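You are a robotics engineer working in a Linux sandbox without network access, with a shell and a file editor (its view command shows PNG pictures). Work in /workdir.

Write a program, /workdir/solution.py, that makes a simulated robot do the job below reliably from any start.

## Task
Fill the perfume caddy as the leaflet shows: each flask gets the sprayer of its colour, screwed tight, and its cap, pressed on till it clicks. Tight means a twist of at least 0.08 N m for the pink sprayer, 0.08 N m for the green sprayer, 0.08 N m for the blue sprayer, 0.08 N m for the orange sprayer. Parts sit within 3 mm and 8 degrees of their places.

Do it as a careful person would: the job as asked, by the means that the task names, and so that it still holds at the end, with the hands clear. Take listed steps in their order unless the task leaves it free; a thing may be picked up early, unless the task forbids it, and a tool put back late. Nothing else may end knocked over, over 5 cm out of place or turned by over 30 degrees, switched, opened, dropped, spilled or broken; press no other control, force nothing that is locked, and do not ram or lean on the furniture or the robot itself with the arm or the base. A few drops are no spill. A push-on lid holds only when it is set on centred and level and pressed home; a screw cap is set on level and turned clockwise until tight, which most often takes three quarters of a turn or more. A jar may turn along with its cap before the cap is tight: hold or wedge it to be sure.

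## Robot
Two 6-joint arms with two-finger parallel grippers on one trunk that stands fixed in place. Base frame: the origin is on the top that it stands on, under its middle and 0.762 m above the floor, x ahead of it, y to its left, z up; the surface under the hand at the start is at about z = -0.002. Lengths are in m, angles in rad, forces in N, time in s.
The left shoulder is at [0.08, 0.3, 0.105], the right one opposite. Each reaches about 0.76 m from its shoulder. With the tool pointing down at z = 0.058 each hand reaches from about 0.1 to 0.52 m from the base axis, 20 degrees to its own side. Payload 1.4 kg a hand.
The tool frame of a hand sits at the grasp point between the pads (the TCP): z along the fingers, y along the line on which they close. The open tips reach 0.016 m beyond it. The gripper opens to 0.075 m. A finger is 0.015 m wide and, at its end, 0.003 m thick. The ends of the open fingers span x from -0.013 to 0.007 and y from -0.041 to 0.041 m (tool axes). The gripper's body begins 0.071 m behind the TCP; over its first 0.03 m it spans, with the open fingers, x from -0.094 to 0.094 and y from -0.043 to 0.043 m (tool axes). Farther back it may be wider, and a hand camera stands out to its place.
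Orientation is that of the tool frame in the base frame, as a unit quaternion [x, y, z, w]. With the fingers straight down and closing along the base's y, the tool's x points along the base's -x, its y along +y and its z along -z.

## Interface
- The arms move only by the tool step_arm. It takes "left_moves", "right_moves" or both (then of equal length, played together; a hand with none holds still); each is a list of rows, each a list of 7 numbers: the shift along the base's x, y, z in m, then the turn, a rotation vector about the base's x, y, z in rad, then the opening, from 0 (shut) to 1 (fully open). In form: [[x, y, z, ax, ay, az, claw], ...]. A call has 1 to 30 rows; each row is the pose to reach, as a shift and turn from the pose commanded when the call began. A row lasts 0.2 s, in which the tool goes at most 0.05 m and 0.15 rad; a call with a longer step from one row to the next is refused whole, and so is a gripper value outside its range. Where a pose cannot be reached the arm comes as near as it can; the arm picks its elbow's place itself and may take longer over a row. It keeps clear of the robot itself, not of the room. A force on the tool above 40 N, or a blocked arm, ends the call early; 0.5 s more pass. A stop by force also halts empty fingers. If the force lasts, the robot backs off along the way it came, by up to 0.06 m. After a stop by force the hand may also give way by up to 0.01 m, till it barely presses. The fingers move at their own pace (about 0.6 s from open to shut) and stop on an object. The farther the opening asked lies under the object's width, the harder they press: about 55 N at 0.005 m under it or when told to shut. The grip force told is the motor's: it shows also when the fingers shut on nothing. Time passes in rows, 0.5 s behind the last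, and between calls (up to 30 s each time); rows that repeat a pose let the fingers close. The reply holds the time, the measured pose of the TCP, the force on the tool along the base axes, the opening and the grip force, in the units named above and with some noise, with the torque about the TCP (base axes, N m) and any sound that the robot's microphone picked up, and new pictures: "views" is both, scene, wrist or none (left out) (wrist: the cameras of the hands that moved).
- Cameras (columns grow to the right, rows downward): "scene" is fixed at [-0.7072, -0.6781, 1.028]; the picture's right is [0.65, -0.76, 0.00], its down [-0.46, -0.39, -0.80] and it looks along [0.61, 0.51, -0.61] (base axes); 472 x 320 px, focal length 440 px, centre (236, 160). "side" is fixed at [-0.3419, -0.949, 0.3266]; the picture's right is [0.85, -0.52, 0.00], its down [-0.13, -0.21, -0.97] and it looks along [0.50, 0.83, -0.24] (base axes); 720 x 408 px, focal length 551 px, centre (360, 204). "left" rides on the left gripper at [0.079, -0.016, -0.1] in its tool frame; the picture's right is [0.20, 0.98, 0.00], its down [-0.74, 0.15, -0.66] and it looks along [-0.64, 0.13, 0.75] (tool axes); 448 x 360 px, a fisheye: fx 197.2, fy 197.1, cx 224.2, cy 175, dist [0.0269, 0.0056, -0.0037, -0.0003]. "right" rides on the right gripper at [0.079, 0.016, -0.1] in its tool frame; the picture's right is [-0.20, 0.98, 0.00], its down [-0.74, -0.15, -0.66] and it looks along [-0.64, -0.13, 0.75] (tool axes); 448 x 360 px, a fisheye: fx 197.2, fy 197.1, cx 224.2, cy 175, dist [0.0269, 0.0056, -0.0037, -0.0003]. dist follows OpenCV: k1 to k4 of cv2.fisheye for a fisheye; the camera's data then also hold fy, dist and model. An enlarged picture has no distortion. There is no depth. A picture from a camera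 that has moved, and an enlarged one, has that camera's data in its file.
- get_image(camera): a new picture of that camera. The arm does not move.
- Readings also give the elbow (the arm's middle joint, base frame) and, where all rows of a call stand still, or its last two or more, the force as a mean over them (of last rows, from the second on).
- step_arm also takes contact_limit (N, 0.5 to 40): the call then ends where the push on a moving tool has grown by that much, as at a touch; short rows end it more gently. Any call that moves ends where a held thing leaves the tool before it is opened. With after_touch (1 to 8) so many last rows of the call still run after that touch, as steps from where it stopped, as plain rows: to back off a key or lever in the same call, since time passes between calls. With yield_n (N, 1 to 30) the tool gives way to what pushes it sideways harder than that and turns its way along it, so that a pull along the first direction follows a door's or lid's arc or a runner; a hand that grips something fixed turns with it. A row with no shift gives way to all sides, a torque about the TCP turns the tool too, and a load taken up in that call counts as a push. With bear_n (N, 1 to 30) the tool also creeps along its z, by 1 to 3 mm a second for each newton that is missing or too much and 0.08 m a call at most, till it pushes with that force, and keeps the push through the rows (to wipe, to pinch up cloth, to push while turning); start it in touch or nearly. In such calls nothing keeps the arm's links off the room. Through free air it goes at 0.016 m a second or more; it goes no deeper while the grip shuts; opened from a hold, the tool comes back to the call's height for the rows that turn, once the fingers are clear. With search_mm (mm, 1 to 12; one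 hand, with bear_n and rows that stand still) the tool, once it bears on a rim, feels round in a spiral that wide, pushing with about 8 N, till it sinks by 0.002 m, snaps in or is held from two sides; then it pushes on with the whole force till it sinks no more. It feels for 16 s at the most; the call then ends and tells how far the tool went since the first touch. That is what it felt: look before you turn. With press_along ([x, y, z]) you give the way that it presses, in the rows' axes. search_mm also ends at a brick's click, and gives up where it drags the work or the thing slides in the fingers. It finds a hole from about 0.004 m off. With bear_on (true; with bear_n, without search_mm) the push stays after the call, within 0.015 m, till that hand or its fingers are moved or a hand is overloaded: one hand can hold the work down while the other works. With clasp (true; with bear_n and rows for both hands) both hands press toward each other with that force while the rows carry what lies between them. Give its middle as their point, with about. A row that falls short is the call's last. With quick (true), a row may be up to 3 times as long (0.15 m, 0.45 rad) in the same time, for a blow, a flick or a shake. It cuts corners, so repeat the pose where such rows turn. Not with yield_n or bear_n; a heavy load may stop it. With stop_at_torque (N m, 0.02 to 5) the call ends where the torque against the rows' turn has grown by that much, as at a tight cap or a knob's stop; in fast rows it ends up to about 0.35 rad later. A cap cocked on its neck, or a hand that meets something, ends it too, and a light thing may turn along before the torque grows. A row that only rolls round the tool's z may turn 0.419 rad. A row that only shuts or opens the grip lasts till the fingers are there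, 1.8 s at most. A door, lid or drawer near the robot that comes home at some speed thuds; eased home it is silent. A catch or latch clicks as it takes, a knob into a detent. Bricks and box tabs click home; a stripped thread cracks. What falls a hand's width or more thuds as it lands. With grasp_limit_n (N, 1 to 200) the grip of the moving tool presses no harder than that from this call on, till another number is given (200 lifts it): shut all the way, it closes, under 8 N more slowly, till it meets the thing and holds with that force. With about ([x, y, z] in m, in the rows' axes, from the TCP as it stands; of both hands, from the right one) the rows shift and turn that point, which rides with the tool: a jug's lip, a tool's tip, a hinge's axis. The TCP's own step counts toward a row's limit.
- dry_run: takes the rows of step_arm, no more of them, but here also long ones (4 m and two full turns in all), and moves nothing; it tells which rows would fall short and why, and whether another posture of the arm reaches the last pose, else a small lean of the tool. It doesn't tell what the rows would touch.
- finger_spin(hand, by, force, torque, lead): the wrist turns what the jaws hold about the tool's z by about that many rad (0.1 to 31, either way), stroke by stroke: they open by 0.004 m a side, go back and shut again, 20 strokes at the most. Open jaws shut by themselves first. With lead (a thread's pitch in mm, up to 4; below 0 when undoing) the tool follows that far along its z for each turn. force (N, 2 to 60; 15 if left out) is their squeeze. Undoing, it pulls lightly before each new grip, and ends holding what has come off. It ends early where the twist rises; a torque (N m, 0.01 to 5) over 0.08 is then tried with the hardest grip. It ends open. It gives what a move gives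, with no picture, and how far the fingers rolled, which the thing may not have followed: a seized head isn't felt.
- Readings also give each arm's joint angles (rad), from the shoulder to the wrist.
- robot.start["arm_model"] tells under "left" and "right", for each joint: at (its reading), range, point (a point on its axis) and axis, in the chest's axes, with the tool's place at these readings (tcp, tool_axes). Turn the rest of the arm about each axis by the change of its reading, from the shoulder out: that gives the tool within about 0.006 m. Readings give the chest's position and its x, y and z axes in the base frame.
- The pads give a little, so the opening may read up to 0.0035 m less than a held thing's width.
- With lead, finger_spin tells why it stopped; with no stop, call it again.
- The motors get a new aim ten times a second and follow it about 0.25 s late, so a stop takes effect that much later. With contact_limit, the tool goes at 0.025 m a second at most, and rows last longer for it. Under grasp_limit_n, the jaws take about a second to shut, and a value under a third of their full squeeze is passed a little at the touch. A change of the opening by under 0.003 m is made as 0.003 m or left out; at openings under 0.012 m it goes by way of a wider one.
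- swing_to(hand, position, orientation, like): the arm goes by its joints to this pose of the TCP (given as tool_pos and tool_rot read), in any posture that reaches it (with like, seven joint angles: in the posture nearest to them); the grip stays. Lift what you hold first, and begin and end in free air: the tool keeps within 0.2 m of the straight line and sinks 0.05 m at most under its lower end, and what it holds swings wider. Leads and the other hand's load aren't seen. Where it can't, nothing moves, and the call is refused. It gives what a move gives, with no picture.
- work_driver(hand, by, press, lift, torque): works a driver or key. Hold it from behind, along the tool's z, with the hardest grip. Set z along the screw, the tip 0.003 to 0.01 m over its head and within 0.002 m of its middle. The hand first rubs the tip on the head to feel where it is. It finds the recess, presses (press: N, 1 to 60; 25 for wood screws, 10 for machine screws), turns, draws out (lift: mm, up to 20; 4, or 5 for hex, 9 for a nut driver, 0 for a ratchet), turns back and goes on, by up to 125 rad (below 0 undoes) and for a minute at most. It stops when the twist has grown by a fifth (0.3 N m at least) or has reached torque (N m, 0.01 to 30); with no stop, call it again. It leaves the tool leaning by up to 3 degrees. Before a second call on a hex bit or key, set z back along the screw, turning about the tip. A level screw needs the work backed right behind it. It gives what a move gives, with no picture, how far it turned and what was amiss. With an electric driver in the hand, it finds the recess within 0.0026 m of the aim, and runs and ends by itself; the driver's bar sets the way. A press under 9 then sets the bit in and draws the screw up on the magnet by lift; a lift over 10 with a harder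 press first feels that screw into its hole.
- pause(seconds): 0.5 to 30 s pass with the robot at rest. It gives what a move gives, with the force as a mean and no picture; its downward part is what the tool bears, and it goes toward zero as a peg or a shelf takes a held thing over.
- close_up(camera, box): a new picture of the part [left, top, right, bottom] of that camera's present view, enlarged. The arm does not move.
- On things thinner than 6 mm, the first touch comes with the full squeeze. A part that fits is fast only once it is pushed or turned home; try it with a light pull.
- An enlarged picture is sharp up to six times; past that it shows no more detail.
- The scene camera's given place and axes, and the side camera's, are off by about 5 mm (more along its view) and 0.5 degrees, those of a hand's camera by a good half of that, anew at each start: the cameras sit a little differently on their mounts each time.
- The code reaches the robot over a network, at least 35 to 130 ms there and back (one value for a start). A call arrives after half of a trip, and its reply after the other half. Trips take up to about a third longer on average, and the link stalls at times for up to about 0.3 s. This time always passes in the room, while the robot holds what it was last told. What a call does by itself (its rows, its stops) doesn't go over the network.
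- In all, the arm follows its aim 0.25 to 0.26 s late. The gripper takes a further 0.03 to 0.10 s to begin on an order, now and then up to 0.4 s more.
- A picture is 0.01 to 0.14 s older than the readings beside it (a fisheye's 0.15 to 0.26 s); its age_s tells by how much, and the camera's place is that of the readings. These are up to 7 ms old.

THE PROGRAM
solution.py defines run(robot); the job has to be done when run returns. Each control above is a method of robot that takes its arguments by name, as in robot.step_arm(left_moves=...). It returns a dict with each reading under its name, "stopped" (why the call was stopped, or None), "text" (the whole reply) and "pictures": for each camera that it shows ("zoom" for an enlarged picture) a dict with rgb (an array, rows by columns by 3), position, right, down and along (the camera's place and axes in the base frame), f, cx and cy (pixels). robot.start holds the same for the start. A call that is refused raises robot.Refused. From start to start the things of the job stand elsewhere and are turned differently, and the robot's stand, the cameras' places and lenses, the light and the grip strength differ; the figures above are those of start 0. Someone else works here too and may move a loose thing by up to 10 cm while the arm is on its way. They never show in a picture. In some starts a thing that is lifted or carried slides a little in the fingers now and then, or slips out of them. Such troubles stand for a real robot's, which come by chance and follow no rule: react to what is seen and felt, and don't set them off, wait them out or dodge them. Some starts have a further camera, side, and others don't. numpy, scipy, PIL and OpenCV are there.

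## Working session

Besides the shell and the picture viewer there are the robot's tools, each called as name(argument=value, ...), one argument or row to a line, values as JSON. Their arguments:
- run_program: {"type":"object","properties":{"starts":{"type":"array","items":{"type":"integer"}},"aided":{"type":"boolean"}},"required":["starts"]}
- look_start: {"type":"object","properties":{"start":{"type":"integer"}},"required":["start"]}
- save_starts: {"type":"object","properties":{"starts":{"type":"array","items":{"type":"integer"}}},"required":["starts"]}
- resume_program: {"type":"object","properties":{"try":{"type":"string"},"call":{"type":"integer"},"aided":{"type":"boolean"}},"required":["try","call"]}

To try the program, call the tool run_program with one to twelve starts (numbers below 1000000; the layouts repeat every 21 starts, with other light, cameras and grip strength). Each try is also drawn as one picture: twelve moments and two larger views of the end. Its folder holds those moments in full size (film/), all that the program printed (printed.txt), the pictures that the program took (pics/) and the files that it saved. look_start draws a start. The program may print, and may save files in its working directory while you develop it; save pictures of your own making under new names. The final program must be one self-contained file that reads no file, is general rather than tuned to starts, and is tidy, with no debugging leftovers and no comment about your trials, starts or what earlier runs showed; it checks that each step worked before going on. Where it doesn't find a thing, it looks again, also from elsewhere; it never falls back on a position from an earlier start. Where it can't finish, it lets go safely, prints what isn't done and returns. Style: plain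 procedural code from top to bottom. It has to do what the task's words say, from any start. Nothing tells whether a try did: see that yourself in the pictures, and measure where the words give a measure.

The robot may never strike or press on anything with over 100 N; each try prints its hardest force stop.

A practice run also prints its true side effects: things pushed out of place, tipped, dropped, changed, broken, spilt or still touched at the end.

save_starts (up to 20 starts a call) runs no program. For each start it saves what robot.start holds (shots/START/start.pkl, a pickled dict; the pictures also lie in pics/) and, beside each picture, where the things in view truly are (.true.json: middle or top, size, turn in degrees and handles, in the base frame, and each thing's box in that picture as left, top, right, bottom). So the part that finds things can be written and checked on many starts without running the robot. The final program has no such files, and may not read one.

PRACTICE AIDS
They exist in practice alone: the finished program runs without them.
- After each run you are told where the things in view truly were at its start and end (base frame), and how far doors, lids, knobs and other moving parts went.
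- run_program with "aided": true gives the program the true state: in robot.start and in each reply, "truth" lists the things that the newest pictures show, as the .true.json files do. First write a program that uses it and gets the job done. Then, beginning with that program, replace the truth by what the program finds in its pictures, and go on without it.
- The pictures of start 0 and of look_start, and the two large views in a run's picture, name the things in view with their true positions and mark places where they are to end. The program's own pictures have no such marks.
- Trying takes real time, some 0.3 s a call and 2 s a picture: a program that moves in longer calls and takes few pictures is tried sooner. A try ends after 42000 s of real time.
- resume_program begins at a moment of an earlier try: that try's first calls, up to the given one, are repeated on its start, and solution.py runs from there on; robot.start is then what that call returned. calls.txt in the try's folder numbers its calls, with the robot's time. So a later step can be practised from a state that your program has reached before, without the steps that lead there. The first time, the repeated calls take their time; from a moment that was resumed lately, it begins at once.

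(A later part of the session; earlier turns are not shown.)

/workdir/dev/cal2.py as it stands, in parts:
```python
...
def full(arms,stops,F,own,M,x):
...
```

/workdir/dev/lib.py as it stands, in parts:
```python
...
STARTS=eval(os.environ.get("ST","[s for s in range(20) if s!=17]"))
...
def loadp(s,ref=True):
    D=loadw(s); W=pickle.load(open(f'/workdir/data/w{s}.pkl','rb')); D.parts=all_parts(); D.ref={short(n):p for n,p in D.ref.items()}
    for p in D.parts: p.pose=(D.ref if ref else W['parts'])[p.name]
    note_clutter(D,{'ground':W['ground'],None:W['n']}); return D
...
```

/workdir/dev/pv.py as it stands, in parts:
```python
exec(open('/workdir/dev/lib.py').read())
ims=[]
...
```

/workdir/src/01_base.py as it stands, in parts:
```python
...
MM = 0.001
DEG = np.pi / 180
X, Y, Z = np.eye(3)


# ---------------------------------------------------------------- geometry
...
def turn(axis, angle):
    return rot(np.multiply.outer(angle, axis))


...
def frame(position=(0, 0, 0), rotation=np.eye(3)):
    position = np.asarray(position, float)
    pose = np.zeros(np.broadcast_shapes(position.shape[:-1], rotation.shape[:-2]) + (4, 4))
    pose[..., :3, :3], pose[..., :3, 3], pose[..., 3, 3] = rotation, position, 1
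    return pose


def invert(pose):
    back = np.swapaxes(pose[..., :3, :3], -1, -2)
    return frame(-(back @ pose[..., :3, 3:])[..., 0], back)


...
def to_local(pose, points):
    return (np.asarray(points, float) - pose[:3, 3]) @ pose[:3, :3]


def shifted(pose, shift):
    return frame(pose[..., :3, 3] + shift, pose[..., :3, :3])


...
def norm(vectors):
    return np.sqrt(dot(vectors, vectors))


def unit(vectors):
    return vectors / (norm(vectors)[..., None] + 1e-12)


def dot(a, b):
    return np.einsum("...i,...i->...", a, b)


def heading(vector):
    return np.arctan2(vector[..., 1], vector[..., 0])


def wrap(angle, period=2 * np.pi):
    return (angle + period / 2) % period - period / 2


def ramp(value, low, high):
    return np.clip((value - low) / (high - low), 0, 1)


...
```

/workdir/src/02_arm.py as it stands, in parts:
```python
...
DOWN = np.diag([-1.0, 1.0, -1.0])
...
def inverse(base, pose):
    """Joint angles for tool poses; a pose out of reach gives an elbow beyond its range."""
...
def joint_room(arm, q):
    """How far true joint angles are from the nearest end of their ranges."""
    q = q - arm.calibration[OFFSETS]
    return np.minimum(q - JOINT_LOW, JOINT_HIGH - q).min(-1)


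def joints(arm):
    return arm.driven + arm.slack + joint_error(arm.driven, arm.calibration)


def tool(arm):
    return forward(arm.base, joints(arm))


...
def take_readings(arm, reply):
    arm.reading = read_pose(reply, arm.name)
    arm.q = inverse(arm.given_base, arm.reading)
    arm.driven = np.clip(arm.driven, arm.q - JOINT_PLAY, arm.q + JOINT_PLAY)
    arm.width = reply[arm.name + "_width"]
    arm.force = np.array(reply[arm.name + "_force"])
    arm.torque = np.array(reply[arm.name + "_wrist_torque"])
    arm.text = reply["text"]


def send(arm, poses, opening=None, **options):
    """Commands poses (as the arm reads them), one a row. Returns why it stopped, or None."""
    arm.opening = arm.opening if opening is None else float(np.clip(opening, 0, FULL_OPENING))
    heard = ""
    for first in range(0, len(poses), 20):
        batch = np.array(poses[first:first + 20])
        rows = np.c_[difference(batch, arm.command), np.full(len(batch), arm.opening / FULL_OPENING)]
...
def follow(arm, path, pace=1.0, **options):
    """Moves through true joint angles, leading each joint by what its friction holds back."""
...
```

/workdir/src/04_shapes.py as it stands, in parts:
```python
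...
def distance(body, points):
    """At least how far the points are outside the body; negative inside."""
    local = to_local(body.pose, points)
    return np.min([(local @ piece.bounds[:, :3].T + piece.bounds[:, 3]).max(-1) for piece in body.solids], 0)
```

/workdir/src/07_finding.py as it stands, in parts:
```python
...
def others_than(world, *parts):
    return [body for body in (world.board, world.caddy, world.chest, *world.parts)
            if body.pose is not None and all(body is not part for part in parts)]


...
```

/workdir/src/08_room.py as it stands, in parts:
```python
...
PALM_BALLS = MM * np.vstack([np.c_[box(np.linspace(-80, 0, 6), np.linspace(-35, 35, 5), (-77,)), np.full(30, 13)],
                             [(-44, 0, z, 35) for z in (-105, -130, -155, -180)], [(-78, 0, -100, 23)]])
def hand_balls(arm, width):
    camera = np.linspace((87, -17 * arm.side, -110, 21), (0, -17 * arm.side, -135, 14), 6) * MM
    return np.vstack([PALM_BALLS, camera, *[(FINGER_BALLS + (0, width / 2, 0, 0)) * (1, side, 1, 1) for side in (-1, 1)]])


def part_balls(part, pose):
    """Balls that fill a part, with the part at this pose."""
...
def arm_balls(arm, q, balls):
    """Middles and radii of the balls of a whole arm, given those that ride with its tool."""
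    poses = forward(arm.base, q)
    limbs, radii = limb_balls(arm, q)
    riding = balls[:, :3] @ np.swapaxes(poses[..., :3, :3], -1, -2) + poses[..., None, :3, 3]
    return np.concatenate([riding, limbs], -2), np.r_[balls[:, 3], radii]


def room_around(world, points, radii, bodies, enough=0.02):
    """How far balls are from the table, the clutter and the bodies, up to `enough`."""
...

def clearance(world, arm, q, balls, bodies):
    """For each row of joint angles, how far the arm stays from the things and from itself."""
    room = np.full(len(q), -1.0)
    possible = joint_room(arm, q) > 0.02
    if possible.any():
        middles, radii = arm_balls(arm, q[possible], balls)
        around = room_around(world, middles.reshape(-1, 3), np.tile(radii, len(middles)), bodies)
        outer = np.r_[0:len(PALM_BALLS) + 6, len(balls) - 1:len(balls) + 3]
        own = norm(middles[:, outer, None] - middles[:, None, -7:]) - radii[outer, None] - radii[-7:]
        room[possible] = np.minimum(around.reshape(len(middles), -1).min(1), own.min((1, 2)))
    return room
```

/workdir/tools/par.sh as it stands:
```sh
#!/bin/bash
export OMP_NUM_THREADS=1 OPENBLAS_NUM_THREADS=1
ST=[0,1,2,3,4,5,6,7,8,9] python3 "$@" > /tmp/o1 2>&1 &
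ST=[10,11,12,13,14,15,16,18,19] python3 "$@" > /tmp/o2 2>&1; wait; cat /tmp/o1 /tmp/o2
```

```bash
cd /workdir
python3 - <<'E'
import re
p='src/08_room.py'; s=open(p).read()
i=s.index('def clearance(')
s=s[:i]+'''def riding_balls(arm):
    balls = hand_balls(arm, max(arm.width, arm.opening))
    return np.vstack([balls, part_balls(arm.held, arm.grip)]) if arm.held else balls


def clearance(world, arm, q, balls, bodies, other=None):
    """For each row of joint angles, how far the arm stays from the things, itself and the other arm."""
    room = np.full(len(q), -0.05)
    possible = joint_room(arm, q) > 0.02
    if possible.any():
        middles, radii = arm_balls(arm, q[possible], balls)
        around = room_around(world, middles.reshape(-1, 3), np.tile(radii, len(middles)), bodies).reshape(-1, len(radii))
        if other:
            centres, sizes = arm_balls(other, joints(other), riding_balls(other))
            for size in np.unique(np.ceil(sizes / 0.012)):
                alike = np.ceil(sizes / 0.012) == size
                apart, _ = cKDTree(centres[alike]).query(middles, distance_upper_bound=0.08 + sizes[alike].max())
                around = np.minimum(around, apart - radii - sizes[alike].max() - 0.01)
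        outer = np.r_[0:len(PALM_BALLS) + 6, len(balls) - 1:len(balls) + 3]
        own = norm(middles[:, outer, None] - middles[:, None, -7:]) - radii[outer, None] - radii[-7:]
        room[possible] = np.minimum(around.min(1), own.min((1, 2)))
    return room


def span(change):
    """About how far a change of the joint angles moves the hand."""
    return norm(change * [0.35, 0.35, 0.35, 0.25, 0.18, 0.13])


def plan_path(world, arm, goal):
    """Joint angles to pass through on a clear way to the goal, or None.

    Two random trees grow from the ends till they meet. The margin that is kept
    widens from what the ends have, so that the hand can leave and enter tight places.
    """
    ends = np.array([joints(arm), goal])
    around = riding_balls(arm), others_than(world, arm.held), arm.other
    at_ends = np.maximum(clearance(world, arm, ends, *around), -0.01) - 1.5 * MM

    def clear_stretch(start, end):
        q = np.linspace(start, end, int(span(end - start) / 0.008) + 2)[1:]
        needed = np.minimum(margin, (at_ends + 10 * margin * span(q[:, None] - ends)).min(1))
        count = np.cumprod(clearance(world, arm, q, *around) >= needed).sum()
        return q[:count], count == len(q)

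    for margin in (0.016, 0.008):
        trees = [[[ends[0]]], [[ends[1]]]]
        for tried in range(160):
            aim = goal if not tried else ends[0] + (goal - ends[0]) * RANDOM.uniform(0, 1, 6) * RANDOM.choice([0, 1, 1]) \\
                + RANDOM.normal(0, 0.15 + tried / 300, 6) - 0.2 * np.eye(6)[1]
            path = []
            for tree in trees if tried % 2 == 0 else trees[::-1]:
                branch = min(tree, key=lambda each: span(each[-1] - aim))
                stretch, whole = clear_stretch(branch[-1], aim)
                aim = stretch[-1 if whole else len(stretch) * 2 // 3] if len(stretch) else branch[-1]
                tree.append(branch + [aim])
            if whole:
                path, way = [ends[0]], trees[0][-1][1:] + trees[1][-1][-2::-1]
                while way:
                    farthest = next(k for k in range(len(way))[::-1] if not k or clear_stretch(path[-1], way[k])[1])
                    path, way = path + [way[farthest]], way[farthest + 1:]
                return path[1:]
    return None
'''
s=s.replace("            path = []\n","")
open(p,'w').write(s)
p='src/01_base.py'; s=open(p).read()
s=s.replace("X, Y, Z = np.eye(3)\n","X, Y, Z = np.eye(3)\nRANDOM = np.random.default_rng(0)\n")
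s=s.rstrip('\n')+'''


def search(worth, *ranges, count=1500):
    """The best values within the ranges, and their worth, by random trials that narrow down."""
    low, high = np.transpose(ranges)
    trials = RANDOM.uniform(low, high, (count, len(low)))
    for spread in np.geomspace(0.12, 0.02, 6):
        best = trials[np.argsort(-worth(*trials.T))[:12]]
        changes = spread * (high - low) * RANDOM.normal(size=(12, *best.shape)) * RANDOM.uniform(size=(12, *best.shape))
        trials = np.clip(np.vstack([best, *(best + 2 * changes)]), low, high)
    values = worth(*trials.T)
    return trials[values.argmax()], values.max()
'''
open(p,'w').write(s)
p='src/02_arm.py'; s=open(p).read()
s=s.replace('''    arm.text = reply["text"]

''','''    arm.text = reply["text"]
    carry_along(arm)


def carry_along(arm):
    if arm.held:
        arm.held.pose = tool(arm) @ arm.grip

''')
open(p,'w').write(s.rstrip('\n')+'\n')
p='src/03_camera.py'; s=open(p).read(); open(p,'w').write('\n\n'+s.strip('\n')+'\n')
E
cat > src/09_grips.py <<'E'


# ---------------------------------------------------------------- choosing grips

HOPELESS, DETOUR = -100.0, -14.0
FINGER_GAP = 5 * MM
PITCHES = np.arange(-80, 81, 5) * DEG

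# Where a part can be held: lowest, best and highest place on its axis, its width there (mm), a penalty.
HOLDS = dict(flask=[(4, 10, 19, 28, 0)],
             sprayer=[(-3, 0, 5, 21.8, 0), (15, 17, 20, 13, 4), (-51, -25, -17, 3.2, 4)],
             cap=[(-2, 3, 11, 25.1, 0)],
             funnel=[(12, 13.5, 15.5, 6.1, 0), (-12, -10.5, -9, 32, 3)],
             dropper=[(0, 2.5, 4, 17, 0), (14, 18, 23, 13.2, 4)])
# Height of a part's origin over the caddy when it is in place, and how far it goes in (mm).
SEATED = dict(flask=12, sprayer=41, cap=62.6, funnel=18, dropper=5.3)
ENTRY = dict(flask=22, sprayer=59, cap=14, funnel=7, dropper=21.2)


def seat(world, part):
    """Where the leaflet wants the part."""
    x, y = (POCKETS[part.colour], 0) if part.colour else BOSS if part.kind == "funnel" else HOLE
    return world.caddy.pose @ frame(np.array([x, y, SEATED[part.kind]]) * MM)


def spun(part, poses, spin):
    """The poses turned about the part's axis, as far as its shape allows."""
    return poses @ frame(rotation=turn(Z, spin - wrap(spin, np.pi / 2) * (part.kind == "flask")))


def gripping(poses, height, depth, lean, skew):
    """Tool poses that close along y of the part's poses, with the fingertips `depth` past its axis."""
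    across = poses[..., :3, 1]
    ahead = unit(np.cross(across, Z))
    axes = np.stack([ahead, across, np.cross(ahead, across)], -1) @ turn(X, skew) @ turn(Y, lean) @ DOWN
    point = poses[..., :3, 3] + poses[..., :3, 2] * np.expand_dims(height, -1)
    return frame(point, axes) @ frame(np.multiply.outer(depth - 16 * MM, Z) - MM * X)


def pitch_in_hand(tools, poses):
    return np.arctan2(dot(tools[..., :3, 0], poses[..., :3, 2]), -dot(tools[..., :3, 2], poses[..., :3, 2]))


def stroke_worth(world, arm, part, tools, ways, width):
    """How easily the open hand gets to the tool poses from the ends of the ways, and back."""
    q = inverse(arm.base, shifted(tools, 2 * MM * Z + ways * np.array([0, 0.15, 0.35, 0.65, 1])[:, None, None]))
    spare = joint_room(arm, q).min(0)
    rooms = np.zeros(q.shape[:2]) + np.where((spare > 0.06) & (tools[:, 2, 2] < -0.3), 20, -40 + 10 * spare)
    balls, others = hand_balls(arm, width + 2 * FINGER_GAP), others_than(world, part)
    for k in range(len(q)):
        hopeful = rooms.min(0) > -4
        rooms[k, hopeful] = clearance(world, arm, q[k, hopeful], balls, others) / MM
    room = rooms.min(0)
    return (1.5 * np.minimum(room - 2, 0) + 0.6 * np.minimum(room - 7, 0) + 0.15 * np.minimum(rooms[-1] - 16, 0)
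            - 3 * ramp(spare, 0.3, 0.05) - 3 * np.arccos(np.clip(-tools[:, 2, 2], -1, 1)) ** 2)


def seating(world, arm, part, grips, width):
    """For each pose of the part in the hand: the worth of the best way to seat it, and its spin."""
    spins = np.arange(0, 360, 90 if part.kind == "flask" else 10 if len(grips) > 1 else 3) * DEG
    tools = spun(part, seat(world, part), spins) @ invert(grips)[:, None]
    worth = stroke_worth(world, arm, part, tools.reshape(-1, 4, 4), (ENTRY[part.kind] + 10) * MM * Z, width)
    worth = worth.reshape(len(grips), -1)
    return worth.max(1), spins[worth.argmax(1)]


def seating_by_pitch(world, arm, part, hold):
    _, height, _, width, _ = np.multiply(hold, MM)
    worth, _ = seating(world, arm, part, invert(gripping(np.eye(4), height, 6 * MM, PITCHES, 0)), width)
    return ndimage.minimum_filter1d(worth, 3) / 4 + 3 * worth / 4 + HOPELESS * (width < 5 * MM)


def best_pick(world, arm, part, hold):
    """The best way for the arm to take the part by this hold."""
    lowest, best, highest, width, _ = np.multiply(hold, MM)
    onward, others, load = seating_by_pitch(world, arm, part, hold), others_than(world, part), part_balls(part, part.pose)
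    wider = Record(pose=part.pose, solids=[piece for piece in part.solids if np.ptp(piece.corners[:, 1]) > width + 2 * MM])
    pads = hand_balls(arm, width)
    pads = pads[norm(pads[:, :3]) < 0.06]
    loose = not (part.kind == "sprayer" and part.pose[2, 2] > 0.9)

    def stroke(height, depth, spin, lean, skew, slant, length):
        poses = spun(part, part.pose, spin)
        return gripping(poses, height, depth, lean, skew), -gripping(poses, 0, 0, slant, skew)[..., :3, 2] * length[..., None]

    def worth(height, depth, spin, lean, skew, slant, length):
        tools, ways = stroke(height, depth, spin, lean, skew, slant, length)
        total = (np.maximum(np.interp(pitch_in_hand(tools, part.pose), PITCHES, onward, HOPELESS, HOPELESS), DETOUR)
                 - 2 * ((height - best) / (highest - lowest)) ** 2 - 0.5 * (6 - depth / MM) - 14 * np.abs(skew)
                 - 4 * slant ** 2 - 12 * tools[:, 2, 1] ** 2 - hold[-1] + HOPELESS * (np.abs(tools[:, 2, 1]) > 0.65))
        good = total > HOPELESS
        total[good] += stroke_worth(world, arm, part, tools[good], ways[good], width)
        good = total > max(total.max() - 25, HOPELESS)
        if good.any():
            moved = load[:, :3] + ways[good, None] * np.linspace(0, 1, 5)[:, None, None, None]
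            room = room_around(world, moved.reshape(-1, 3), np.resize(load[:, 3], moved.size // 3), others)
            room = room.reshape(moved.shape[:3]).min(2) / MM
            total[good] += 2 * loose * (room.min(0) - room[0]) + 0.2 * np.minimum(room[-1] - 14, 0)
            if wider.solids:
                points = pads[:, :3] @ np.swapaxes(tools[good, :3, :3], 1, 2) + tools[good, None, :3, 3]
                total[good] += 2 * np.minimum((distance(wider, points) - pads[:, 3]).min(1) / MM - 2, 0)
        return np.where(good, total, total - 25)

    values, total = search(worth, (lowest, highest), (3.5 * MM, 6 * MM), (-3.5, 3.5), (-1.1, 1.1),
                           np.multiply((-0.45, 0.45), loose and part.kind != "flask"), np.multiply((-0.9, 0.9), loose),
                           (0.035 if loose else 0.055, 0.075))
    pose, way = stroke(*values)
    return Record(arm=arm, tool=pose, way=way, width=width, worth=total, values=values)


def choose_pick(world, part):
    """The best way to take the part; lesser holds are weighed only where they could win."""
    best = Record(worth=HOPELESS)
    for hold in HOLDS[part.kind]:
        for arm in world.arms:
            if best.worth < -hold[-1] - 3 and norm(part.pose[:3, 3] - arm.base[:3, 3]) < 0.66:
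                best = max(best, best_pick(world, arm, part, hold), key=lambda pick: pick.worth)
    return best


def choose_stopover(world, arm):
    """A free place on the board for the held part, turned so that it can be taken to its seat from there."""
    part, hold = arm.held, HOLDS[arm.held.kind][0]
    posture = turn(Y, 0 if part.upright else np.pi / 2)
    load, others = part_balls(part, np.eye(4)), others_than(world, part)
    level = BOARD_TOP * MM - (part.corners @ posture.T)[:, 2].min()
    first = heading(to_local(frame(rotation=arm.grip[:3, :3]), Y)) - np.pi / 2

    def lying(x, y, yaw):
        return world.board.pose @ frame(np.stack([x, y, 0 * x + level], -1), turn(Z, yaw) @ posture)

    def laid(poses, roll):
        return spun(part, poses, first + roll - 0.7 * wrap(roll, np.pi) * (not part.upright))

    def worth(x, y, yaw, roll, flip, lean):
        poses = lying(x, y, yaw)
        tools = gripping(spun(part, poses, np.pi * flip.round()), hold[1] * MM, 6 * MM, lean, 0 * lean)
        total = np.interp(pitch_in_hand(tools, poses), PITCHES, onward, HOPELESS, HOPELESS)
        for user, uses, width in ((taker, tools, hold[3] * MM), (arm, laid(poses, roll) @ invert(arm.grip), arm.width)):
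            good = total > -35
            total[~good] += HOPELESS
            total[good] += stroke_worth(world, user, part, uses[good], 0.04 * Z, width)
        points = load[:, :3] @ np.swapaxes(poses[good, :3, :3], 1, 2) + poses[good, None, :3, 3]
        points[..., 2] = world.board.pose[2, 3] + (BOARD_TOP + 20) * MM
        if good.any():
            room = room_around(world, points.reshape(-1, 3), np.zeros(points.size // 3), others)
            total[good] += room.reshape(len(points), -1).min(1) / MM - 20
        return total

    options = []
    for taker in world.arms:
        onward = seating_by_pitch(world, taker, part, hold)
        options.append(search(worth, (-0.44, -0.19), (-0.05, 0.04), (-3.5, 3.5), (-1.57, 4.71), (0, 1), (-0.9, 0.9), count=6000))
    values, total = max(options, key=lambda option: option[1])
    return Record(pose=laid(lying(*values[:3]), values[3]), worth=total)
E
cat > dev/plan1.py <<'E'
exec(open('/workdir/dev/lib.py').read())
for s in STARTS:
    D=loadp(s); o=[]; t=time.time(); D.arms[0].other,D.arms[1].other=D.arms[::-1]
    for p in D.parts:
        txt=''
        for it in range(3):
            k=choose_pick(D,p); a=k.arm; a.grip=invert(k.tool)@p.pose; w,sp=seating(D,a,p,a.grip[None],k.width)
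            c=clearance(D,a,inverse(a.base,shifted(k.tool,2*MM*Z+k.way*np.linspace(0,1,12)[:,None])),hand_balls(a,k.width+.005),others_than(D,p)).min()
            txt+=' %s%.0f w%.0f c%.0f sk%.0f p%.0f/%.0f'%(a.name[0],k.worth,k.width*1e3,c*1e3,k.values[4]/DEG,pitch_in_hand(k.tool,p.pose)/DEG,w[0])
            if w[0]>DETOUR-3: break
            a.held=p; a.width=k.width; p.upright=p.pose[2,2]>.8 and p.kind!='sprayer'; so=choose_stopover(D,a); a.held=None; p.pose=so.pose; txt+=' >%.0f'%so.worth
        if it or k.worth<-12: o.append(p.name+txt)
        p.pose=seat(D,p)
    print(s,'%.0fs'%(time.time()-t),' | '.join(o).replace('sprayer','s'),flush=True)
E
tools/par.sh dev/plan1.py
```

```text
0 28s green s l-14 w22 c7 sk0 p90/-110 >-9 l-9 w22 c5 sk0 p-55/-6 | blue s r-25 w3 c4 sk-1 p-108/-134 >-11 l-9 w22 c7 sk1 p-63/-7 | orange s r-20 w13 c3 sk-3 p-65/-4
1 27s blue s r-19 w22 c4 sk-1 p-88/-109 >-9 r-9 w22 c7 sk0 p-60/-5 | orange s r-33 w13 c-20 sk6 p61/-5
2 21s green s l-16 w22 c7 sk1 p-117/-135 >-10 l-9 w22 c7 sk-0 p-57/-6
3 41s pink s l-19 w3 c7 sk1 p97/-125 >-9 r-9 w13 c6 sk0 p43/-2 | green s l-14 w22 c7 sk-0 p86/-108 >-9 l-9 w22 c6 sk-0 p-56/-6 | blue s l-14 w22 c5 sk-0 p59/-11 | orange s r-28 w3 c2 sk8 p-111/-133 >-11 l-10 w22 c5 sk-1 p-58/-7
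4 41s pink s l-19 w22 c4 sk-0 p-135/-151 >-18 l-11 w22 c4 sk0 p-65/-8 | green s l-15 w22 c6 sk-1 p95/-123 >-9 l-9 w22 c5 sk0 p-62/-7 | blue s r-15 w22 c7 sk0 p-105/-133 >-9 r-10 w22 c6 sk0 p-63/-5 | orange s r-22 w3 c6 sk0 p103/-122 >-11 r-10 w22 c5 sk-0 p-58/-6
5 29s pink s l-15 w13 c6 sk1 p-65/-4 | blue s r-26 w13 c-3 sk1 p56/-3 | orange s r-17 w22 c5 sk-0 p93/-117 >-9 r-9 w22 c5 sk-0 p-56/-6 | orange cap r-14 w25 c7 sk-0 p-100/-128 >-4 r-5 w25 c7 sk0 p53/-3
6 19s orange s l-19 w22 c3 sk1 p-119/-128 >-10 r-10 w22 c6 sk1 p-58/-6
7 33s pink s l-15 w22 c7 sk-0 p-95/-113 >-9 r-9 w13 c7 sk-0 p49/-2 | blue s r-15 w22 c7 sk0 p-96/-129 >-9 r-9 w22 c6 sk-0 p-56/-6 | orange s l-27 w3 c2 sk4 p-118/-126 >-14 r-9 w13 c6 sk-1 p46/-2
8 24s orange s l-28 w3 c2 sk-2 p-138/-137 >-14 r-9 w13 c6 sk-0 p46/-2
9 27s orange flask r-15 w28 c7 sk0 p-114/-135 >-6 r-4 w28 c8 sk0 p38/-1 | pink s l-15 w22 c7 sk1 p96/-125 >-9 l-9 w22 c6 sk0 p-55/-6
10 33s pink s l-21 w3 c5 sk-0 p87/-108 >-9 l-10 w22 c7 sk-0 p-64/-5 | green s l-15 w22 c7 sk-0 p-90/-101 >-9 l-9 w22 c5 sk1 p-60/-5 | blue s r-33 w3 c-2 sk1 p92/-119 >-11 r-9 w22 c6 sk-0 p-59/-6
11 31s pink s l-15 w22 c7 sk0 p-85/-94 >-9 l-9 w22 c6 sk-1 p-57/-6 | green s l-16 w22 c6 sk0 p-113/-127 >-10 l-9 w22 c7 sk1 p-59/-5 | blue s r-17 w13 c3 sk8 p-64/-4 | orange s r-24 w3 c5 sk1 p91/-107 >-10 r-10 w13 c6 sk0 p48/-2
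12 36s pink s r-20 w3 c9 sk1 p-169/-163 >-100 l-9 w13 c6 sk-0 p44/-2 | green s l-15 w22 c7 sk0 p98/-123 >-9 l-9 w22 c7 sk-1 p-58/-6 | blue s r-14 w22 c4 sk-1 p55/-9 | orange s l-15 w22 c7 sk0 p84/-107 >-9 r-10 w13 c6 sk-1 p46/-2 | blue cap r-14 w25 c7 sk-0 p-94/-116 >-4 r-4 w25 c7 sk0 p48/-2
13 33s green s l-15 w22 c7 sk0 p89/-110 >-9 r-9 w22 c5 sk0 p-61/-7 | blue s l-20 w22 c3 sk0 p64/-58 >-11 r-10 w13 c7 sk-1 p46/-2 | orange s r-27 w13 c3 sk-1 p-64/-4
14 39s green s l-14 w22 c7 sk0 p-90/-100 >-9 l-9 w22 c6 sk0 p-62/-7 | blue s r-15 w13 c4 sk-4 p56/-3 | orange s r-26 w3 c2 sk0 p-121/-133 >-11 l-10 w13 c6 sk0 p-57/-3 | pink cap l-19 w25 c4 sk-0 p-124/-143 >-5 r-5 w25 c6 sk1 p44/-2 | blue cap r-14 w25 c9 sk-0 p-93/-115 >-4 r-5 w25 c7 sk-0 p50/-2
15 26s orange flask r-15 w28 c7 sk0 p-117/-135 >-6 r-5 w28 c9 sk0 p39/-1 | orange s r-21 w3 c5 sk-0 p99/-121 >-10 r-10 w13 c7 sk0 p46/-2
16 28s pink s l-15 w22 c7 sk0 p90/-111 >-9 r-9 w22 c6 sk-0 p-57/-7 | blue s r-19 w22 c2 sk-0 p-101/-134 >-9 l-9 w22 c6 sk0 p-62/-7 | orange s r-13 w13 c3 sk0 p-60/-3
18 30s pink s l-17 w22 c5 sk-0 p105/-130 >-9 l-9 w13 c6 sk-0 p46/-2 | green s l-14 w22 c7 sk-0 p-89/-98 >-9 l-9 w22 c7 sk-0 p-63/-7 | blue s r-37 w3 c-2 sk-4 p-113/-135 >-11 l-10 w13 c6 sk-0 p-60/-3
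19 39s orange flask r-14 w28 c7 sk0 p-107/-126 >-5 r-5 w28 c8 sk0 p-55/-3 | pink s l-14 w22 c7 sk-0 p94/-126 >-9 l-9 w22 c6 sk0 p-61/-6 | green s l-14 w22 c7 sk-0 p-94/-110 >-9 l-9 w22 c7 sk0 p-60/-7 | blue s r-33 w13 c-15 sk-14 p65/-4 | orange s r-22 w3 c4 sk-1 p78/-99 >-10 r-10 w13 c7 sk0 p45/-2
```

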